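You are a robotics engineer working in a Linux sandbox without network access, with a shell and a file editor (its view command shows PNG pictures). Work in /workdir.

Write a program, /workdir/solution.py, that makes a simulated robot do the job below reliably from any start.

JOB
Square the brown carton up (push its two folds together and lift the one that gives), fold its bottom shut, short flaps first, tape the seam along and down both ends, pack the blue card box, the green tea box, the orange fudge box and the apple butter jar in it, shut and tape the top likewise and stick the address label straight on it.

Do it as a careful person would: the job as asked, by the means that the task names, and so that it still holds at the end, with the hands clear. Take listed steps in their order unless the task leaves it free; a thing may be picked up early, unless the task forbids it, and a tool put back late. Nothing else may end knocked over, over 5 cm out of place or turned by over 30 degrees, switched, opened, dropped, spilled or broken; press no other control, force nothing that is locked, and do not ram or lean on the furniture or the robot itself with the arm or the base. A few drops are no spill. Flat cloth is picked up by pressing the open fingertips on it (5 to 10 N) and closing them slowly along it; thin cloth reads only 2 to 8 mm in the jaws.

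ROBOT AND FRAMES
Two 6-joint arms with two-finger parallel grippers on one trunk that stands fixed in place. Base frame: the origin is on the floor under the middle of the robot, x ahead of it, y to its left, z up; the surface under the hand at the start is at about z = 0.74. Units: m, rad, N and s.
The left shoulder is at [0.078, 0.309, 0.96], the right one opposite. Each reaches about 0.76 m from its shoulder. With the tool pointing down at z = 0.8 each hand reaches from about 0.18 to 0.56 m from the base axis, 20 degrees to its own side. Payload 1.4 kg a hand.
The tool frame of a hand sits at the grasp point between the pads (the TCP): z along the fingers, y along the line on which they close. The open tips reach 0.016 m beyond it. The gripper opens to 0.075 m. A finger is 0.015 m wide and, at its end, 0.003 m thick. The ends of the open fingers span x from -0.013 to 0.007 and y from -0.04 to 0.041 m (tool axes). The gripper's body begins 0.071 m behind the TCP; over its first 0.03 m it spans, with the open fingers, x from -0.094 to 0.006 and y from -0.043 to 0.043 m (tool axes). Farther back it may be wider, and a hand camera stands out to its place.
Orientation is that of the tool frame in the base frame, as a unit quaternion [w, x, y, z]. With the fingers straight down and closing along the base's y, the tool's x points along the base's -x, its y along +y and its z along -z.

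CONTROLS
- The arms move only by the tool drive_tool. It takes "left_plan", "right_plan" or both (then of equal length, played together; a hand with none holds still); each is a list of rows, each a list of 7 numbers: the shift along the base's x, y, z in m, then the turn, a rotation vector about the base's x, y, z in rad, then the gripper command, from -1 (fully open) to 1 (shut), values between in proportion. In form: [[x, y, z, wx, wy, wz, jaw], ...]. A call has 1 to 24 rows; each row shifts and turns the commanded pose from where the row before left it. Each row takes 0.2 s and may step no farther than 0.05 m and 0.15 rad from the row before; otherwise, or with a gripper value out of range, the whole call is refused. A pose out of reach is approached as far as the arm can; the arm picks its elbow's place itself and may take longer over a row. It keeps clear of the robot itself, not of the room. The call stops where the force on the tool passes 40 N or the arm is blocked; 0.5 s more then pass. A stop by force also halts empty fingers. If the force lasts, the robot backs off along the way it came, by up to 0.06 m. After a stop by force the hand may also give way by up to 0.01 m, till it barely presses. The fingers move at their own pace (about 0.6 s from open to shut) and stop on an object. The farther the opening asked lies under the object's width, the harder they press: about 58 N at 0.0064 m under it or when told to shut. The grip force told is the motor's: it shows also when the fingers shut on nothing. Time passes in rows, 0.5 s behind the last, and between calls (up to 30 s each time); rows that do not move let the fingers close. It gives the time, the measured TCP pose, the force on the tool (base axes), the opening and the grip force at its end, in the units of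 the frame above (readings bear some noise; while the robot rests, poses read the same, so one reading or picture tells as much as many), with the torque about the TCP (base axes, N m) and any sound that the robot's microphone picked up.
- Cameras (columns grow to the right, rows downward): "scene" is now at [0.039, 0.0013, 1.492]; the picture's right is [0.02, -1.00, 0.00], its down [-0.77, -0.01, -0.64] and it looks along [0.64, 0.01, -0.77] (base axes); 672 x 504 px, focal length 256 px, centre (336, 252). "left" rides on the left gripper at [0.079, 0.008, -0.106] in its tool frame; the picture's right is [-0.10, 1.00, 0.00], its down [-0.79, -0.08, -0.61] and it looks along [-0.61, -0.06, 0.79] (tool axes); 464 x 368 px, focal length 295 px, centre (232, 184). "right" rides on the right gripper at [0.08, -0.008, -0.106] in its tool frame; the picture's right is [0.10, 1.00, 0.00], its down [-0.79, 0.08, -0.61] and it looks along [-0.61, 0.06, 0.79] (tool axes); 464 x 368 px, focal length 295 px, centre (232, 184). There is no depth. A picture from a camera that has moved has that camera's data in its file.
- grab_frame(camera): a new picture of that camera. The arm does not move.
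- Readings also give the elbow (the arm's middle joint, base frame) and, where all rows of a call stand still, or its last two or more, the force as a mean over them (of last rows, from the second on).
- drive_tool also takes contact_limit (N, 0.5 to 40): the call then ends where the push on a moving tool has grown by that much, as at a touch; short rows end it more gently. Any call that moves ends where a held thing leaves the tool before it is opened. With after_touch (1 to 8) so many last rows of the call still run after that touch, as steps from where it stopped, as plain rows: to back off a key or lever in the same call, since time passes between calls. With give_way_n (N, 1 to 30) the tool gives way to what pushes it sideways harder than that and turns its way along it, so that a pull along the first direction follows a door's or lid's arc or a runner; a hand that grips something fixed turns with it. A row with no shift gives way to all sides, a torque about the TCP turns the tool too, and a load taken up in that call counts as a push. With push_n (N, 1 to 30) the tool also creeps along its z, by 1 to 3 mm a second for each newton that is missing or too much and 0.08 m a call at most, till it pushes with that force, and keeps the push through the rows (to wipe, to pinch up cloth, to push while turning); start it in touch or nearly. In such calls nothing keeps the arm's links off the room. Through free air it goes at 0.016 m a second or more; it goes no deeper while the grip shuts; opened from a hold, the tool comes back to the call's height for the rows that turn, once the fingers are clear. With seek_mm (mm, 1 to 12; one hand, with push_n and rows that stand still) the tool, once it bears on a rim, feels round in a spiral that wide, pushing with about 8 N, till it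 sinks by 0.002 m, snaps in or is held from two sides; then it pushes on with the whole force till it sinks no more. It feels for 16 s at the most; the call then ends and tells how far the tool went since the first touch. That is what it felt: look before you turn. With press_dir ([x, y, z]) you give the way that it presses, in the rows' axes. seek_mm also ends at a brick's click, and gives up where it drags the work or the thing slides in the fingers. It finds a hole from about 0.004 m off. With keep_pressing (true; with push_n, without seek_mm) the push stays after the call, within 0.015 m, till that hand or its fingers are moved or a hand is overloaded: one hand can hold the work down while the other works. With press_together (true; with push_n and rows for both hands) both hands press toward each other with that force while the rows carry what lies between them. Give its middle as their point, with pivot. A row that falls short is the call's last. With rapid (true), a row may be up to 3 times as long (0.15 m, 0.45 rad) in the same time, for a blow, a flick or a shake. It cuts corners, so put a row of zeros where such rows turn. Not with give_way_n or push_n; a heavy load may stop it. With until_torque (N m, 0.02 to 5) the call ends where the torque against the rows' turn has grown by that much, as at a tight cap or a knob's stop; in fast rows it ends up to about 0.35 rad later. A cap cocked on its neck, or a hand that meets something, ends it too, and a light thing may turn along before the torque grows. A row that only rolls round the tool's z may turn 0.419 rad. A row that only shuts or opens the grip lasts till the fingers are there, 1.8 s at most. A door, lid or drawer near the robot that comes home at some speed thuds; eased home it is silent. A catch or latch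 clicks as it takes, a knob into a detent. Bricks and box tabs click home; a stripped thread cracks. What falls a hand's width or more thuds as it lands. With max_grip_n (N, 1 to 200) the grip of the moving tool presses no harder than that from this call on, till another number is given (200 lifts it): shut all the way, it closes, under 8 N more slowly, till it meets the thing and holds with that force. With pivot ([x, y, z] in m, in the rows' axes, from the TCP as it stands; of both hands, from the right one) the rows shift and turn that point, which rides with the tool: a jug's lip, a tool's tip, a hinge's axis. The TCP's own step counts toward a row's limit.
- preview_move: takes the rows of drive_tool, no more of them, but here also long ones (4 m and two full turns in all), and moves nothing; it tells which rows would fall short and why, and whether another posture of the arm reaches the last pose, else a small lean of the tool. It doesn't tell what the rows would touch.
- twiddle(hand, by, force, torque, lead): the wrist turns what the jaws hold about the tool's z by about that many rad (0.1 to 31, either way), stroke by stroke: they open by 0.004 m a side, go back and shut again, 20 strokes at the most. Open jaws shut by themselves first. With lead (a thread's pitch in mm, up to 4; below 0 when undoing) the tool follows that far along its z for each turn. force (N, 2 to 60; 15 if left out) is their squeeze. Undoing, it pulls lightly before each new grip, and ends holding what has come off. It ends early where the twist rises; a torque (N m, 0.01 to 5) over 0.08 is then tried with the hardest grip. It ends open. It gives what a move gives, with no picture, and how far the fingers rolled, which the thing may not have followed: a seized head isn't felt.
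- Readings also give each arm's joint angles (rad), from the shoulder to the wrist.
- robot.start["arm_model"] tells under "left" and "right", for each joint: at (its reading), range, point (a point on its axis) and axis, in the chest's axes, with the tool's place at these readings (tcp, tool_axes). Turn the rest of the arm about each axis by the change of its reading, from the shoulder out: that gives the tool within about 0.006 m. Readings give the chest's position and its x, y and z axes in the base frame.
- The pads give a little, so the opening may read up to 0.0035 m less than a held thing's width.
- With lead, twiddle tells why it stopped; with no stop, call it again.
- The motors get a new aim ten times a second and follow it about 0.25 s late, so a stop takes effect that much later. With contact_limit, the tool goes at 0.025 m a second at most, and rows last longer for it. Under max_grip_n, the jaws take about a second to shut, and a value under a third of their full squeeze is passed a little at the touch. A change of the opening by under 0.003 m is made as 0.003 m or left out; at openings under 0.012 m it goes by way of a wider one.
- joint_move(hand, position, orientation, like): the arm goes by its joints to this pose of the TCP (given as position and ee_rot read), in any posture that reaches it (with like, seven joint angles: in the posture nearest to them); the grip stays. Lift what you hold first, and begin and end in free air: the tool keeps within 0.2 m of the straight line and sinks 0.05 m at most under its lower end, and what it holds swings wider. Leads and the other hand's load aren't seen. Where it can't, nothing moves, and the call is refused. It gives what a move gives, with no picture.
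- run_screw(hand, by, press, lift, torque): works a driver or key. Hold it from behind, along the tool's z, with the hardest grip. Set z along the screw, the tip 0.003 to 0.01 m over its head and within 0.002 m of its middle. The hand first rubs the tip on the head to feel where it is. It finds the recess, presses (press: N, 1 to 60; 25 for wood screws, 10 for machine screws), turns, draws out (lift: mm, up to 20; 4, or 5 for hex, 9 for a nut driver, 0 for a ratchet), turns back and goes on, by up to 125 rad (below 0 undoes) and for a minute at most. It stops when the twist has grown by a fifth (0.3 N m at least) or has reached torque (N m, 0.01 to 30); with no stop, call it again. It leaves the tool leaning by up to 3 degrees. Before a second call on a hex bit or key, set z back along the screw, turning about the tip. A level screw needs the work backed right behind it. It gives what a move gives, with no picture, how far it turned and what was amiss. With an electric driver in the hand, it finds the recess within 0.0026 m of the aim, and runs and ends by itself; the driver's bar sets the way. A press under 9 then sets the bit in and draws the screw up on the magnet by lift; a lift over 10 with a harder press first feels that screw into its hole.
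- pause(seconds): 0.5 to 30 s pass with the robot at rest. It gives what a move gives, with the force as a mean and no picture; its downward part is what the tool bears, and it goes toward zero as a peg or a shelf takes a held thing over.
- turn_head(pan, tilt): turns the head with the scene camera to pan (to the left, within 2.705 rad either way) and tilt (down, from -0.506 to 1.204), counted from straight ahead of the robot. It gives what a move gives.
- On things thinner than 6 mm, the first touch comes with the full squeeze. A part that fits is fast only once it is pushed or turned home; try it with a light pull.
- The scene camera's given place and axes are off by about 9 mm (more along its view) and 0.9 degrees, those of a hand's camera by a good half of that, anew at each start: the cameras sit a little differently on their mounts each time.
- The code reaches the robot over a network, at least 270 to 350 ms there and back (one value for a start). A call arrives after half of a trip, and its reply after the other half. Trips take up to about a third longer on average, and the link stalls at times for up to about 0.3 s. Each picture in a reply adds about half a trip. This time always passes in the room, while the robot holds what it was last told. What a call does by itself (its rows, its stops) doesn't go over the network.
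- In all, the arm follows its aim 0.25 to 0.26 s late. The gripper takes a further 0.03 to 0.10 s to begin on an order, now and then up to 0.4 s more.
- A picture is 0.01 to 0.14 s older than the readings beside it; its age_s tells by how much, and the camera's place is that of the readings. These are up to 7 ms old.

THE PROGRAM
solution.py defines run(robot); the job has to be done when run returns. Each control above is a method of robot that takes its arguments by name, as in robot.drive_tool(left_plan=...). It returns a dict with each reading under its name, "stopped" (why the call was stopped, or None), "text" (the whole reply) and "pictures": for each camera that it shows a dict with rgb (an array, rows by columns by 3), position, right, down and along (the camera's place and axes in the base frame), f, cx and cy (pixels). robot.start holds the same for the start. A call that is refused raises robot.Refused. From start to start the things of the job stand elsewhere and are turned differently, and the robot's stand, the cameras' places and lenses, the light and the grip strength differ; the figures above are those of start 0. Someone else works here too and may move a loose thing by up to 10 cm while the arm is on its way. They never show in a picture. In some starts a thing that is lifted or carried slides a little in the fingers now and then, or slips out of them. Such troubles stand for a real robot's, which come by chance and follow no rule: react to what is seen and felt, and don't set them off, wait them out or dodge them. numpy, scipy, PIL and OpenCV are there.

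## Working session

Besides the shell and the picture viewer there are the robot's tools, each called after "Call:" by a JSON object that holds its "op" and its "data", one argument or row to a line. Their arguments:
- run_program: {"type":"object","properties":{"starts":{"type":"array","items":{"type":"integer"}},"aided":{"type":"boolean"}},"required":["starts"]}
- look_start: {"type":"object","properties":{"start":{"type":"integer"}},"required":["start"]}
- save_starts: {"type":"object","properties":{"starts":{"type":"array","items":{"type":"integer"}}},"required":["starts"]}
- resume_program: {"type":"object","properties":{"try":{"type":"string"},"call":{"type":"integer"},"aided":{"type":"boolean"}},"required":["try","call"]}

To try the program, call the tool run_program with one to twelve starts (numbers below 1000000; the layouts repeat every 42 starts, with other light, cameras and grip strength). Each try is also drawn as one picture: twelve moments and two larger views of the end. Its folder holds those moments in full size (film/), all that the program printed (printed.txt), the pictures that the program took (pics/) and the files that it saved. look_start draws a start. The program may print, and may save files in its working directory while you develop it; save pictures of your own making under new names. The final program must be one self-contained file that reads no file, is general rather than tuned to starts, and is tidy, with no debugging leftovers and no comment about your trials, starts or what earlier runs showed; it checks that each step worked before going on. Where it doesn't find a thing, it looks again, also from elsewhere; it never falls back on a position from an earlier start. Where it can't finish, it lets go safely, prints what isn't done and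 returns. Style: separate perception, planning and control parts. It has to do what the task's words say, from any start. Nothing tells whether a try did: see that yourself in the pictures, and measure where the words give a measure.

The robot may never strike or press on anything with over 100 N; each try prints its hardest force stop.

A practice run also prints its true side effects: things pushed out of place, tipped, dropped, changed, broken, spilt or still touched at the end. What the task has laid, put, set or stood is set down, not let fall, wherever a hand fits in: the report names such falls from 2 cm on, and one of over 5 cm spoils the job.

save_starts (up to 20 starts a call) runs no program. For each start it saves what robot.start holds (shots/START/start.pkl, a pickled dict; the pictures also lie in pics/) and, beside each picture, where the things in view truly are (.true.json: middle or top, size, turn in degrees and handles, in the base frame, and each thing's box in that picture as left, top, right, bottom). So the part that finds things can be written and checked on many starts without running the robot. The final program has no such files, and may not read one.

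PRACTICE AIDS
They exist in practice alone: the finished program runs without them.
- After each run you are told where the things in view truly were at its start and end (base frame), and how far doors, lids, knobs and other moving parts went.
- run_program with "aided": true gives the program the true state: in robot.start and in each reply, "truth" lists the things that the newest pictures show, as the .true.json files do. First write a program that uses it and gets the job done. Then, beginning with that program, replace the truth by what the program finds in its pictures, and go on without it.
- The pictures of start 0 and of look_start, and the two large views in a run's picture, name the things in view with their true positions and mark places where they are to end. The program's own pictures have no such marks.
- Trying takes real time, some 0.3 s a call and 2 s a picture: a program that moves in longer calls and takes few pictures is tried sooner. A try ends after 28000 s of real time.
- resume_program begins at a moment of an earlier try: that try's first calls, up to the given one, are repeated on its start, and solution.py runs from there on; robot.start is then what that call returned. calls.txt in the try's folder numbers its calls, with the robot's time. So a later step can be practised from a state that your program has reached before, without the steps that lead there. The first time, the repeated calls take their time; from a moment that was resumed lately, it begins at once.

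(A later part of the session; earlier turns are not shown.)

```bash
cd /workdir && cat src/20_robot.py src/50_planning.py
```

```text
# ======================================================================================
# Robot model
# ======================================================================================

DOWN = np.diag([-1.0, 1.0, -1.0])       # fingers down, closing along y, camera toward the robot
TIP = V(0, 0, 0.016)                    # fingertips in the tool frame
OPEN = 0.075
PLATFORM = BASE.box((-0.3, -0.45, 0.6), (0.16, 0.45, 0.893))
TRUNK = BASE.box((-0.1, -0.07, 0.8), (0.07, 0.07, 1.6))

# Balls round one half of a hand: x, y, z, radius and the share of the opening added to y.
HALF_HAND = np.array(
    [(0, .001, .013, .004, .5), (-.002, .003, -.003, .007, .5), (-.004, .005, -.022, .01, .5),
     (-.005, .009, -.042, .012, .5), (-.028, .008, -.048, .012, .5), (-.006, .011, -.06, .013, .5),
     (-.035, .011, -.062, .012, .5), (-.062, .011, -.066, .01, .5)]
    + [ball for x in (-.009, -.044, -.079)
       for ball in ((x, .03, -.086, .017, 0), (x, .016, -.08, .012, .5))])
HAND = np.vstack([np.stack([HALF_HAND, HALF_HAND * (1, -1, 1, 1, -1)], 1).reshape(-1, 5),
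                  [(-.044, 0, -.115, .032, 0), (-.044, 0, -.15, .032, 0), (.08, 0, -.11, .018, 0),
                   (.045, 0, -.115, .009, 0), (.015, 0, -.115, .009, 0)]])
# The ends of the shut fingers: back and front edge, half the thickness and z of some sections.
SECTIONS = [np.array([(x, y, z) for x in (back, front) for y in (-half, half)])
            for back, front, half, z in ((-.005, .005, .002, .016), (-.011, .006, .004, .006),
                                         (-.028, .006, .011, -.019), (-.058, .006, .02, -.045))]
SHUT_FINGERS = [np.vstack(pair) for pair in zip(SECTIONS, SECTIONS[1:])]
FINGER_BALLS = 8                        # the first balls of HAND cover the ends of the fingers


class Arm:
    """Kinematics and bulk of one arm; every method also takes stacks of poses.

    Joints are told as the motors read them. The links stand otherwise, by their sag and by errors
    (of each joint's zero, then of the arm's place) that are found by calibration.
    """

    LOW = V(-2.583, -1.536, 0.035, -1.536, 0.035, -2.059)
    HIGH = V(3.019, 2.059, 3.054, 1.536, 3.107, 2.059)
    STIFFNESS = V(80, 80, 80, 10, 10, 10)
    FLEX = V(0, 0.0008, 0.0009, 0.007, 0.017, 0)
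    UPPER, FORE, CRANK, LINK = 0.264, np.hypot(0.245, 0.06), np.arctan2(0.06, 0.245), 0.074
    WRIST_TO_TCP = V(0.0439, 0, 0.1663)
    RADII = V(0.032, 0.035, 0.04, 0.075, 0.05, 0.033, 0.036, 0.03, *[0.04] * 6)
    PARKED = V(-1.5, -0.4, 1.95, 0.9, np.pi / 2, 0)

    def __init__(self, name, side):
        self.name, self.side = name, side
        self.root = V(0.06, 0.3 * side, 0.96)
        self.errors = np.zeros(9)

    def sag(self, joints):
        _, lift, bend, nod, sway, _ = np.moveaxis(joints, -1, 0)
        pitch = lift + bend + nod - np.pi / 2
        at_nod = np.cos(pitch) * (1.09 + 0.62 * np.sin(sway))
        at_bend = at_nod + 4.9 * np.sin(lift + bend - self.CRANK)
        return self.FLEX * np.stack([0 * lift, at_bend + 8.4 * np.sin(lift), at_bend, at_nod,
                                     0.62 * np.cos(sway) * np.sin(pitch), 0 * lift], -1)

    def chain(self, joints, errors=None):
        """TCP, tool axes, and a point on and the direction of each joint's axis."""
        errors = self.errors if errors is None else errors
        tcp, turn, points, axes = self.ideal(joints + errors[:6] + self.sag(joints))
        return tcp + errors[6:], turn, points + errors[6:], axes

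    def ideal(self, joints):
        """The chain as the robot reckons it."""
        swing, lift, bend, nod, sway, roll = np.moveaxis(joints, -1, 0)[..., None]
        out = turned(Rz(np.degrees(-self.side * swing[..., 0])), V(1, 0, 0))
        across = np.cross(UP, out)
        shoulder = self.root + 0.02 * out
        elbow = shoulder + self.UPPER * (np.sin(lift) * out + np.cos(lift) * UP)
        fore = lift + bend - self.CRANK
        knuckle = elbow + self.FORE * (np.sin(fore) * out + np.cos(fore) * UP)
        pitch = lift + bend + nod - np.pi / 2
        link, top = np.cos(pitch) * out - np.sin(pitch) * UP, np.sin(pitch) * out + np.cos(pitch) * UP
        wrist = knuckle + self.LINK * link
        z = np.sin(sway) * link - self.side * np.cos(sway) * across
        x = -np.cos(roll) * top - self.side * np.sin(roll) * np.cross(top, z)
        turn = np.stack([x, np.cross(z, x), z], -1)
        points = np.stack([self.root + 0 * out, shoulder, elbow, knuckle, wrist, wrist], -2)
        axes = np.stack([-self.side * UP + 0 * out, across, across, across,
                         self.side * top, -self.side * z], -2)
        return wrist + turn @ self.WRIST_TO_TCP, turn, points, axes

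    def solve(self, tcp, turn):
        """Joint angles for a pose, and their margin from the limits (below 0: out of reach)."""
        wrist = tcp - turn @ self.WRIST_TO_TCP - self.root - self.errors[6:]
        swing = np.arctan2(wrist[..., 1], wrist[..., 0])
        out = vectors(np.cos(swing), np.sin(swing), 0)
        x, z = turn[..., 0], turn[..., 2]
        sway = np.arcsin(np.clip((z * np.cross(UP, out)).sum(-1), -1, 1))
        pitch = np.arctan2(-z[..., 2], (z * out).sum(-1))
        far = length(wrist[..., :2]) - 0.02 - self.LINK * np.cos(pitch)
        high = wrist[..., 2] + self.LINK * np.sin(pitch)
        span = np.hypot(far, high)
        cosine = (span ** 2 - self.UPPER ** 2 - self.FORE ** 2) / (2 * self.UPPER * self.FORE)
        bend = np.arccos(np.clip(cosine, -1, 1))
        lift = np.arctan2(far, high) - np.arctan2(self.FORE * np.sin(bend),
                                                  self.UPPER + self.FORE * np.cos(bend))
        top = out * np.sin(pitch)[..., None] + UP * np.cos(pitch)[..., None]
        roll = np.arctan2((x * np.cross(top, z)).sum(-1), -(x * top).sum(-1))
        joints = np.stack([-self.side * swing, lift, bend + self.CRANK,
                           pitch - lift - bend - self.CRANK + np.pi / 2,
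                           np.pi / 2 + self.side * sway, -self.side * roll], -1)
        joints = joints - self.errors[:6] - self.sag(joints)
        margin = np.minimum(joints - self.LOW, self.HIGH - joints).min(-1)
        margin = np.minimum(margin, (self.UPPER + self.FORE - 0.004 - span) * 10)
        return joints, np.minimum(margin, (length(wrist[..., :2]) - 0.08) * 5)

    def jacobian(self, joints, spot):
        """Shift of a spot on the tool for each joint (6 by 3)."""
        tcp, turn, points, axes = self.chain(joints)
        return np.cross(axes, (tcp + turn @ spot)[..., None, :] - points)

    def balls(self, joints, gap=0.0, held=None):
        """Centres and radii of balls round the hand, what it holds and the arm, in this order."""
        tcp, turn, points, axes = self.chain(joints)
        carried = HAND[:, :4] + np.outer(HAND[:, 4], V(0, gap, 0, 0))
        if held is not None:
            carried = np.vstack([carried, np.c_[held, np.full(len(held), 0.004)]])
        _, shoulder, elbow, knuckle, wrist, _ = np.moveaxis(points, -2, 0)
        bow = np.cross(knuckle - elbow, axes[..., 2, :]) * 0.055 / self.FORE
        top = self.side * axes[..., 4, :]
        links = [wrist, (wrist + knuckle) / 2, knuckle, elbow, elbow + bow,
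                 wrist + 0.04 * top, wrist + 0.07 * top, 0.75 * wrist + 0.25 * knuckle + 0.06 * top]
        links += [elbow + (knuckle - elbow) * t + bow * (1 - t) for t in (0.15, 0.35, 0.55, 0.75)]
        links += [shoulder + (elbow - shoulder) * t for t in (0.5, 0.75)]
        centres = tcp[..., None, :] + carried[:, :3] @ np.swapaxes(turn, -1, -2)
        return (np.concatenate([centres, np.stack(links, -2)], -2),
                np.r_[carried[:, 3], self.RADII])


LEFT, RIGHT = ARMS = Arm('left', 1), Arm('right', -1)


def other(arm):
    return RIGHT if arm is LEFT else LEFT


# ======================================================================================
# Planning: paths, reach and clearance
# ======================================================================================

@dataclass
class Path:
    """Course of one spot of a hand, with the tool's axes, the opening and the push at each key.

    Arrays with one more leading axis hold variants of the same course.
    """
    arm: Arm
    points: np.ndarray
    turns: np.ndarray
    gaps: np.ndarray = 0.0
    pushes: np.ndarray = (0, 0, 0)
    spot: np.ndarray = tuple(TIP)
    held: np.ndarray = None             # points, in the tool frame, of what the hand holds

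    def __post_init__(self):
        self.spot = np.asarray(self.spot, float)
        shape = np.broadcast_shapes((1,), np.shape(self.points)[:-1], np.shape(self.turns)[:-2],
                                    np.shape(self.gaps), np.shape(self.pushes)[:-1])
        for name, tail in (('points', (3,)), ('turns', (3, 3)), ('gaps', ()), ('pushes', (3,))):
            setattr(self, name, np.broadcast_to(np.asarray(getattr(self, name), float), shape + tail))

    def __len__(self):
        return len(self.points)

    def __getitem__(self, keys):
        return replace(self, points=self.points[keys], turns=self.turns[keys],
                       gaps=self.gaps[keys], pushes=self.pushes[keys])

    def __add__(self, later):
        """This course and then a later one, both told by the later one's spot."""
        first = replace(self, points=self.tcp() + self.turns @ later.spot)
        return replace(later, **{name: np.concatenate([getattr(first, name), getattr(later, name)])
                                 for name in ('points', 'turns', 'gaps', 'pushes')})

    def tcp(self):
        return self.points - self.turns @ self.spot

    def shifted(self, shift, **changes):
        return replace(self, points=self.points + shift, **changes)

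    def within(self, frame):
        """The course, told in a frame or in one frame for each key, in the base frame."""
        return replace(self, points=frame.place(self.points), turns=frame.axes @ self.turns,
                       pushes=turned(frame.axes, self.pushes))

    def joints(self):
        return self.arm.solve(self.tcp(), self.turns)

    def aims(self):
        """Joint angles to command so that the soft joints give the pushes, and their margin."""
        joints, margin = self.joints()
        if self.pushes.any():
            joints = joints + turned(self.arm.jacobian(joints, self.spot), self.pushes) / Arm.STIFFNESS
            margin = np.minimum(margin, np.minimum(joints - Arm.LOW, Arm.HIGH - joints).min(-1))
        return joints, margin

    def steps(self, step):
        """How many rows each leg between two keys needs."""
        return np.ceil(np.max([length(np.diff(self.points, axis=0)) / step,
                               length(turn_between(self.turns[:-1], self.turns[1:])) / min(0.13, 8 * step),
                               length(np.diff(self.pushes, axis=0)) / 2.5,
                               np.ones(len(self) - 1)], 0) - 1e-6).astype(int)

    def divided(self, counts):
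        """The course after its first key, with each leg cut into so many equal parts."""
        leg = np.repeat(np.arange(len(counts)), counts)
        part = np.concatenate([np.arange(1, n + 1) / n for n in counts])[:, None]
        swing = turn_between(self.turns[leg], self.turns[leg + 1]) * part

        def between(values):
            return values[leg] + (values[leg + 1] - values[leg]) * part
        return replace(self, points=between(self.points), turns=turn_of(swing) @ self.turns[leg],
                       gaps=between(self.gaps[:, None])[:, 0], pushes=between(self.pushes))

    def swept(self):
        """Balls (x, y, z, radius) that the arm fills along the course."""
        centres, radii = self.arm.balls(self.joints()[0], self.gaps.max(), self.held)
        return np.c_[centres.reshape(-1, 3), np.tile(radii, len(self))]


@dataclass
class Room:
    """What an arm has to keep clear of. Finger ends and held things may meet the touched boxes."""
    boxes: list
    touched: list
    balls: list = ()                    # of the other arm: a radius and a tree of centres for each size

    MARGIN, SELF_MARGIN = 0.03, 0.016   # what is liked, and what the robot keeps from itself

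    def holding(self, *boxes):
        return replace(self, boxes=[*self.boxes, *boxes])

    def touching(self, *boxes):
        return replace(self, touched=[*self.touched, *boxes])

    def solid(self):
        return replace(self.holding(*self.touched), touched=[])

    def beside(self, *paths):
        """The room with the other arm on the given paths."""
        balls = np.vstack([np.empty((0, 4))] + [path.swept() for path in paths])
        sizes = np.ceil(balls[:, 3] / 0.0045) * 0.0045
        return replace(self, balls=[(balls[sizes == size, 3].max(), cKDTree(balls[sizes == size, :3]))
                                    for size in np.unique(sizes)])

    def space(self, points):
        """How far points stay from what may not be touched."""
        return np.min([box.distance(points) for box in (PLATFORM, *self.boxes)], 0)

    def clearance(self, arm, joints, gap=0.0, held=None):
        centres, radii = arm.balls(joints, gap, held)
        shy = np.ones(len(radii), bool)
        shy[:FINGER_BALLS] = shy[len(HAND):-len(Arm.RADII)] = False
        least = (PLATFORM.distance(centres) - radii).min(-1) - self.SELF_MARGIN
        for boxes, some in (([TRUNK, *self.boxes], slice(None)), (self.touched, shy)):
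            for box in boxes:
                least = np.minimum(least, (box.distance(centres[..., some, :]) - radii[some]).min(-1))
        for radius, tree in self.balls:
            apart = tree.query(centres, distance_upper_bound=radius + 0.09)[0]
            least = np.minimum(least, (apart - radii).min(-1) - radius - self.SELF_MARGIN)
        return least

    def route(self, arm, start, goal, gap, held):
        """Postures, ending with the goal, between which the arm can go straight in joint space."""
        weights = V(0.4, 0.4, 0.3, 0.22, 0.18, 0.12)
        ends = np.array([start, goal])
        at_ends = self.clearance(arm, ends, gap, held) - 0.002

        def apart(first, second):
            return length((first - second) * weights)

        def free(first, second, widening):
            first, second = np.broadcast_arrays(np.atleast_2d(first), np.atleast_2d(second))
            parts = np.linspace(0, 1, int(apart(first, second).max() / 0.02) + 3)[:, None]
            postures = first[:, None] + (second - first)[:, None] * parts
            wanted = np.minimum(self.MARGIN, (at_ends + widening * apart(postures[..., None, :], ends)).min(-1))
            return (self.clearance(arm, postures, gap, held) >= wanted).all(-1)

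        if free(start, goal, 0.15)[0]:
            return [goal]
        random = np.random.default_rng(0)
        for widening, spread in itertools.product((0.15, 0.06, 0.01), (0.25, 0.45, 0.7, 0.35)):
            vias = start + (goal - start) * random.uniform(-0.2, 1.2, (160, 1)).clip(0, 1)
            vias = vias + spread * (random.normal(size=(160, 6)) - V(0, 0.6, 0.3, 0, 0, 0))
            vias = vias.clip(Arm.LOW + (0.1, 0.5, 0.5, 0.1, 0.4, 0.1), Arm.HIGH - (0.1, 0.1, 0.3, 0.1, 0.4, 0.1))
            vias = vias[(arm.solve(*arm.chain(vias)[:2])[1] > 0.05)
                        & (self.clearance(arm, vias, gap, held) > self.MARGIN)][:60]
            if not len(vias):
                continue
            first, last = vias[free(start, vias, widening)], vias[free(goal, vias, widening)]
            ways = apart(start, first)[:, None] + apart(first[:, None], last) + apart(last, goal)
            i, j = np.unravel_index(np.argsort(ways, None)[:60], ways.shape)
            for k in np.flatnonzero(free(first[i], last[j], widening))[:1] if len(i) else ():
                return [first[i[k]], last[j[k]], goal]
        raise Setback(f'the {arm.name} arm finds no free way')


@dataclass
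class Plan:
    """The paths of a step, what they cost, and the points through which its things are moved."""
    paths: list = field(default_factory=list)
    cost: float = 0.0
    moved: list = field(default_factory=list)

    def __iter__(self):
        return iter(self.paths)

    def __add__(self, other):
        return Plan(self.paths + other.paths, self.cost + other.cost, self.moved + other.moved)

    def swept(self):
        """Balls (x, y, z, radius) that arms and things fill in this step."""
        return np.vstack([path.swept() for path in self.paths]
                         + [np.c_[points.reshape(-1, 3), np.zeros(points.size // 3)] for points in self.moved])


def choices(*values):
    """Every combination of the values given, as columns that broadcast against a path's keys."""
    return np.array(list(itertools.product(*values)), float).T[..., None]


def tightness(clearance):
    return np.where(clearance > 0, 6 * np.maximum(1 - clearance / Room.MARGIN, 0) ** 2, np.inf)


def choose(costs, *phases):
    """The variant that is best in reach, clearance and its own cost over phases of room and path."""
    arm = phases[0][1].arm
    margin = np.min([path.aims()[1].min(-1) for _, path in phases], 0)
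    costs = np.ravel(costs) + 4 * np.maximum(1 - margin / 0.25, 0) ** 2
    order = [i for i in np.argsort(costs) if margin[i] > 0.02]
    choice, lowest = None, np.inf
    for some in (order[i:i + 12] for i in range(0, len(order), 12)):
        if costs[some[0]] >= lowest - 0.1:
            break
        clear = np.min([room.clearance(arm, path[some].joints()[0], path.gaps.max(), path.held).min(-1)
                        for room, path in phases], 0)
        total = costs[some] + tightness(clear)
        if total.min() < lowest:
            choice, lowest = some[total.argmin()], total.min()
    if choice is None:
        raise Setback(f'the {arm.name} hand has no {"room" if order else "reach"} for the move')
    return Plan([path[choice] for _, path in phases], lowest)


def sweep(room, points):
    """The plan of moving a thing through the given points."""
    cost = float(tightness(room.space(points).min()))
    if cost == np.inf:
        raise Setback('there is no room to move the thing')
    return Plan([], cost, [points])


def cheapest(options, planner, compare=10):
    """The best option and its plan among the first few, by their own costs, that can be planned."""
    plans, trouble = [], Setback('there is no place for the move')
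    for cost, option in sorted(options, key=lambda pair: pair[0]):
        try:
            plans.append((option, planner(option) + Plan(cost=cost)))
        except Setback as setback:
            trouble = setback
        if len(plans) == compare:
            break
    if not plans:
        raise trouble
    return min(plans, key=lambda pair: pair[1].cost)


def by_either_hand(planner):
    return cheapest([(0, arm) for arm in ARMS], planner)[1]
```

```bash
cd /workdir && ls runs/094_start19 && python -c "
import pickle,collections,re
o=pickle.load(open('runs/094_start19/self.pkl','rb'))
print(len(o))
c=collections.Counter((x[0],x[1],re.sub(r'[-\d.]+','#',x[5])[:150]) for x in o)
for k,v in c.most_common(20): print(v,k)
"
```

```text
calls.txt
film
film.png
pics
printed.txt
self.pkl
solution.py
340
78 ('left', np.int64(2), 'every row is in reach')
59 ('left', np.int64(0), 'every row is in reach')
42 ('left', np.int64(1), 'every row is in reach')
42 ('right', 3, 'every row is in reach')
9 ('right', 3, "right hand would fall short: row #, #, #, #, #, #, #, #, #, #, #, #, #, #, # (row #: the arm would meet the robot's body; short by # m and # rad; no c")
8 ('left', np.int64(1), "left hand would fall short: row #, # (row #: the arm would meet the robot's body; short by # m and # rad; no clear posture reaches the last pose from ")
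8 ('left', np.int64(0), "left hand would fall short: row #, #, #, #, #, # (row #: the arm would meet the robot's body; short by # m and # rad; no clear posture reaches the las")
7 ('left', np.int64(1), "left hand would fall short: row #, #, #, # (row #: the arm would meet the robot's body; short by # m and # rad; no clear posture reaches the last pose")
7 ('left', np.int64(1), "left hand would fall short: row # (row #: the arm would meet the robot's body; short by # m and # rad; no clear posture reaches the last pose from her")
6 ('left', np.int64(0), "left hand would fall short: row #, # (row #: the arm would meet the robot's body; short by # m and # rad; no clear posture reaches the last pose from ")
6 ('right', 3, "right hand would fall short: row #, #, #, #, #, #, #, #, #, #, #, # (row #: the arm would meet the robot's body; short by # m and # rad; no clear post")
4 ('left', np.int64(1), "left hand would fall short: row #, #, #, #, # (row #: the arm would meet the robot's body; short by # m and # rad; no clear posture reaches the last p")
4 ('left', np.int64(0), "left hand would fall short: row #, #, #, # (row #: the arm would meet the robot's body; short by # m and # rad; no clear posture reaches the last pose")
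4 ('left', np.int64(1), "left hand would fall short: row #, #, #, #, #, #, #, #, #, #, # (row #: the arm would meet the robot's body; short by # m and # rad; no clear posture ")
4 ('right', 3, "right hand would fall short: row #, #, #, #, #, #, #, #, #, #, #, #, # (row #: the arm would meet the robot's body; short by # m and # rad; no clear p")
3 ('left', np.int64(0), "left hand would fall short: row #, #, #, #, #, #, #, #, #, #, #, #, # (row #: the arm would meet the robot's body; short by # m and # rad; no clear po")
3 ('left', np.int64(0), "left hand would fall short: row #, #, #, #, #, #, # (row #: the arm would meet the robot's body; short by # m and # rad; no clear posture reaches the ")
3 ('left', np.int64(1), "left hand would fall short: row #, #, #, #, #, #, #, #, #, # (row #: the arm would meet the robot's body; short by # m and # rad; no clear posture rea")
3 ('left', np.int64(0), "left hand would fall short: row #, #, #, #, # (row #: the arm would meet the robot's body; short by # m and # rad; no clear posture reaches the last p")
3 ('left', np.int64(1), "left hand would fall short: row #, #, #, #, #, #, #, #, #, #, #, # (row #: the arm would meet the robot's body; short by # m and # rad; no clear postu")
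```

```bash
cd /workdir && cat > t_self3.py <<'E'
from core import *
import pickle,re
o=pickle.load(open('runs/094_start19/self.pkl','rb'))
rows=[]
for name,kind,L,T,g,text in o:
    a=LEFT if name=='left' else RIGHT
    m=re.search(r'row (\d+)',text) if 'meet' in text else None
    i=int(m.group(1))-1 if m else len(L)-1
    q,_=a.solve(L[i],T); b,r=a.balls(q,g)
    p=PLATFORM.distance(b)-r; t=TRUNK.distance(b)-r
    rows.append((name,int(kind),bool(m),i,p.argmin(),p.min(),t.argmin(),t.min(),b[p.argmin()],b[t.argmin()],text))
nh=len(HAND);print(nh)
for hit in (True,False):
  for k in range(4):
    rr=[r for r in rows if r[2]==hit and r[1]==k]
    print('hit',hit,'kind',k,len(rr))
    rr.sort(key=lambda r:(-min(r[5],r[7]) if hit else min(r[5],r[7])))
    for r in rr[:14]+(rr[-5:] if hit else []): print('  ',r[3],r[4],round(r[5]*1e3),r[8].round(3),'|',r[6],round(r[7]*1e3),r[9].round(3))
print({re.search(r'\(row \d+: ([^;]*)',r[10]).group(1) for r in rows if 'short' in r[10]})
E
python t_self3.py
```

```text
33
hit True kind 0 36
   18 25 -2 [ 0.2 -0.1  0.9] | 36 9 [0.1 0.1 1.2]
   21 25 -4 [ 0.2 -0.2  0.8] | 36 -3 [0.1 0.1 1.1]
   10 25 -4 [ 0.2 -0.   0.8] | 36 47 [0.1 0.2 1.2]
   22 25 -4 [ 0.2 -0.1  0.8] | 36 -3 [0.1 0.1 1.2]
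   10 25 -4 [ 0.2 -0.   0.9] | 36 38 [0.1 0.2 1.2]
   12 25 -4 [ 0.2 -0.1  0.8] | 36 20 [0.1 0.1 1.2]
   10 25 -4 [ 0.2 -0.1  0.9] | 36 33 [0.1 0.2 1.2]
   18 25 -5 [ 0.2 -0.1  0.9] | 36 12 [0.1 0.1 1.2]
   15 25 -5 [ 0.2 -0.   0.9] | 36 41 [0.1 0.2 1.2]
   22 25 -6 [ 0.2 -0.1  0.9] | 36 -1 [0.1 0.1 1.2]
   19 25 -7 [ 0.2 -0.1  0.9] | 36 17 [0.1 0.2 1.2]
   13 25 -7 [ 0.2 -0.   0.9] | 36 38 [0.1 0.2 1.2]
   21 25 -9 [ 0.2 -0.1  0.8] | 36 12 [0.1 0.1 1.2]
   17 25 -9 [ 0.2 -0.1  0.9] | 36 13 [0.1 0.1 1.2]
   17 33 -21 [0.2 0.  0.9] | 36 15 [0.1 0.1 1.2]
   19 33 -21 [ 0.2 -0.   0.9] | 36 5 [0.1 0.1 1.2]
   20 34 -21 [ 0.2 -0.   0.9] | 36 -2 [0.1 0.1 1.1]
   18 29 -24 [0.2 0.  0.9] | 37 19 [0.1 0.1 1.2]
   19 29 -26 [0.2 0.  0.9] | 37 19 [0.1 0.1 1.2]
hit True kind 1 45
   10 25 -3 [ 0.2 -0.1  0.9] | 36 24 [0.1 0.1 1.2]
   10 25 -3 [ 0.2 -0.1  0.8] | 36 28 [0.1 0.2 1.2]
   13 25 -4 [ 0.2 -0.1  0.8] | 36 16 [0.1 0.1 1.2]
   13 25 -4 [ 0.2 -0.1  0.9] | 36 20 [0.1 0.1 1.2]
   18 25 -4 [ 0.2 -0.1  0.8] | 36 5 [0.1 0.1 1.2]
   21 25 -4 [ 0.2 -0.1  0.8] | 36 3 [0.1 0.1 1.2]
   15 25 -5 [ 0.2 -0.1  0.8] | 36 14 [0.1 0.1 1.2]
   11 25 -6 [ 0.2 -0.   0.8] | 36 40 [0.1 0.2 1.2]
   11 25 -6 [ 0.2 -0.1  0.8] | 36 28 [0.1 0.2 1.2]
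   22 29 -6 [ 0.2 -0.1  0.9] | 36 6 [0.1 0.1 1.2]
   21 25 -6 [ 0.2 -0.1  0.9] | 36 12 [0.1 0.1 1.2]
   18 25 -6 [ 0.2 -0.1  0.9] | 36 15 [0.1 0.1 1.2]
   22 25 -6 [ 0.2 -0.1  0.8] | 36 6 [0.1 0.1 1.2]
   19 33 -6 [ 0.2 -0.   0.9] | 36 10 [0.1 0.1 1.2]
   22 34 -21 [0.2 0.  0.9] | 36 12 [0.1 0.1 1.2]
   19 33 -22 [ 0.2 -0.   0.9] | 36 4 [0.1 0.1 1.2]
   21 35 -22 [0.2 0.  0.9] | 36 4 [0.1 0.1 1.2]
   21 33 -24 [ 0.2 -0.   0.9] | 36 5 [0.1 0.1 1.2]
   22 34 -26 [0.2 0.  0.9] | 36 9 [0.1 0.1 1.2]
hit True kind 2 0
hit True kind 3 37
   16 30 12 [ 0.1 -0.3  0.9] | 36 191 [ 0.1 -0.3  1.2]
   6 30 11 [ 0.2 -0.3  0.8] | 36 183 [ 0.1 -0.3  1.2]
   7 30 10 [ 0.2 -0.3  0.9] | 36 188 [ 0.2 -0.3  1.2]
   7 30 9 [ 0.2 -0.3  0.8] | 45 226 [ 0.1 -0.3  1.1]
   7 30 8 [ 0.2 -0.4  0.8] | 45 229 [ 0.1 -0.3  1.1]
   8 30 6 [ 0.2 -0.4  0.9] | 45 231 [ 0.1 -0.3  1.1]
   8 30 6 [ 0.2 -0.4  0.9] | 36 195 [ 0.1 -0.3  1.2]
   8 30 6 [ 0.2 -0.3  0.8] | 36 190 [ 0.2 -0.3  1.2]
   8 30 6 [ 0.2 -0.4  0.8] | 45 250 [ 0.1 -0.4  1.1]
   8 30 6 [ 0.2 -0.3  0.8] | 36 173 [ 0.2 -0.3  1.2]
   8 30 5 [ 0.2 -0.3  0.9] | 45 234 [ 0.1 -0.3  1.1]
   8 30 5 [ 0.2 -0.4  0.8] | 36 217 [ 0.2 -0.3  1.2]
   8 30 5 [ 0.2 -0.4  0.9] | 36 172 [ 0.1 -0.3  1.2]
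   8 30 4 [ 0.2 -0.3  0.8] | 36 179 [ 0.2 -0.3  1.2]
   22 30 -25 [ 0.1 -0.3  0.9] | 36 188 [ 0.1 -0.3  1.2]
   22 30 -33 [ 0.1 -0.3  0.9] | 45 237 [ 0.1 -0.3  1.1]
   18 30 -34 [ 0.1 -0.2  0.9] | 30 170 [ 0.1 -0.2  0.9]
   21 30 -35 [ 0.1 -0.3  0.9] | 36 176 [ 0.1 -0.3  1.2]
   21 30 -39 [ 0.1 -0.4  0.9] | 45 252 [ 0.1 -0.4  1.1]
hit False kind 0 59
   22 33 -21 [ 0.2 -0.   0.9] | 36 5 [0.1 0.1 1.2]
   22 33 -20 [ 0.2 -0.   0.9] | 36 1 [0.1 0.1 1.2]
   22 34 -17 [ 0.2 -0.   0.9] | 36 -7 [0.1 0.1 1.1]
   22 33 -15 [ 0.2 -0.   0.9] | 36 2 [0.1 0.1 1.2]
   22 33 -15 [ 0.2 -0.   0.9] | 36 3 [0.1 0.1 1.2]
   22 33 -12 [ 0.2 -0.   0.9] | 36 1 [0.1 0.1 1.2]
   22 33 -10 [ 0.2 -0.   0.9] | 36 1 [0.1 0.1 1.2]
   22 33 -10 [ 0.2 -0.   0.9] | 36 0 [0.1 0.1 1.2]
   22 29 -9 [ 0.2 -0.   0.9] | 36 6 [0.1 0.1 1.2]
   22 34 -9 [ 0.2 -0.1  0.9] | 36 -7 [0.1 0.1 1.1]
   22 25 21 [ 0.2 -0.2  0.9] | 36 -9 [0.1 0.1 1.1]
   22 33 22 [ 0.2 -0.2  0.9] | 36 -9 [0.1 0.1 1.1]
   22 25 16 [ 0.2 -0.2  0.8] | 36 -9 [0.1 0.1 1.1]
   22 25 12 [ 0.2 -0.2  0.8] | 36 -8 [0.1 0.1 1.1]
hit False kind 1 42
   22 33 -21 [0.2 0.  0.9] | 36 16 [0.1 0.1 1.2]
   22 29 -18 [ 0.2 -0.   0.9] | 36 10 [0.1 0.1 1.2]
   22 34 -17 [ 0.2 -0.   0.9] | 36 -6 [0.1 0.1 1.1]
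   22 33 -14 [ 0.2 -0.   0.9] | 36 2 [0.1 0.1 1.2]
   22 29 -13 [ 0.2 -0.   0.9] | 36 10 [0.1 0.1 1.2]
   22 33 -11 [ 0.2 -0.   0.9] | 36 1 [0.1 0.1 1.2]
   22 25 15 [ 0.2 -0.2  0.8] | 36 -8 [0.1 0.1 1.1]
   22 33 25 [ 0.2 -0.2  0.9] | 36 -7 [0.1 0.1 1.1]
   22 33 -7 [ 0.2 -0.1  0.9] | 36 -3 [0.1 0.1 1.2]
   22 33 20 [ 0.2 -0.1  0.9] | 36 -7 [0.1 0.1 1.1]
   22 34 -7 [ 0.2 -0.   0.9] | 36 -4 [0.1 0.1 1.1]
   22 33 26 [ 0.2 -0.1  0.9] | 36 -7 [0.1 0.1 1.1]
   22 33 35 [ 0.2 -0.2  0.9] | 36 -7 [0.1 0.1 1.1]
   22 25 25 [ 0.2 -0.2  0.9] | 36 -7 [0.1 0.1 1.1]
hit False kind 2 78
   22 5 7 [ 0.2 -0.   0.9] | 39 -34 [0.1 0.  1.1]
   22 11 6 [ 0.2 -0.   0.9] | 35 -29 [0.1 0.1 1. ]
   22 5 7 [ 0.2 -0.1  0.9] | 34 -28 [0.1 0.1 1. ]
   22 7 8 [ 0.2 -0.   0.9] | 34 -27 [0.1 0.1 1. ]
   22 11 9 [ 0.2 -0.   0.9] | 35 -27 [0.1 0.1 1. ]
   22 11 15 [ 0.2 -0.   0.9] | 35 -27 [0.1 0.1 1.1]
   22 11 12 [ 0.2 -0.   0.9] | 35 -25 [0.1 0.1 1.1]
   22 11 14 [ 0.2 -0.   0.9] | 35 -23 [0.1 0.1 1. ]
   22 11 7 [ 0.2 -0.   0.9] | 44 -21 [0.1 0.1 1.1]
   22 7 6 [ 0.2 -0.1  0.9] | 44 -21 [0.1 0.1 1.1]
   22 19 -5 [ 0.2 -0.   0.9] | 44 -21 [0.1 0.1 1.1]
   22 11 14 [ 0.2 -0.1  0.9] | 44 -20 [0.1 0.1 1.1]
   22 9 4 [ 0.2 -0.1  0.9] | 44 -20 [0.1 0.1 1.1]
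   22 11 16 [ 0.2 -0.1  0.9] | 44 -20 [0.1 0.1 1.1]
hit False kind 3 43
   22 30 -41 [ 0.1 -0.3  0.9] | 36 154 [ 0.  -0.3  1.2]
   22 30 -41 [ 0.1 -0.3  0.9] | 36 154 [ 0.  -0.3  1.2]
   22 30 -37 [ 0.1 -0.4  0.9] | 45 251 [ 0.1 -0.4  1.1]
   22 30 -36 [ 0.1 -0.3  0.9] | 36 165 [ 0.1 -0.3  1.2]
   22 30 -34 [ 0.1 -0.3  0.9] | 36 163 [ 0.1 -0.3  1.2]
   22 30 -33 [ 0.1 -0.4  0.9] | 36 192 [ 0.1 -0.3  1.2]
   22 30 -33 [ 0.1 -0.4  0.9] | 45 249 [ 0.1 -0.4  1.1]
   22 30 -31 [ 0.1 -0.4  0.9] | 36 174 [ 0.1 -0.3  1.2]
   22 30 -29 [ 0.1 -0.4  0.9] | 45 246 [ 0.1 -0.4  1.1]
   22 30 -28 [ 0.1 -0.3  0.9] | 36 163 [ 0.1 -0.3  1.2]
   22 30 -27 [ 0.1 -0.4  0.8] | 45 238 [ 0.1 -0.3  1.1]
   22 30 -27 [ 0.1 -0.4  0.9] | 45 239 [ 0.1 -0.3  1.1]
   22 30 -25 [ 0.1 -0.4  0.9] | 36 189 [ 0.1 -0.3  1.2]
   22 30 -24 [ 0.1 -0.4  0.8] | 45 246 [ 0.1 -0.4  1.1]
{"the arm would meet the robot's body", 'joint 6 at its end (1 is at the shoulder)'}
```

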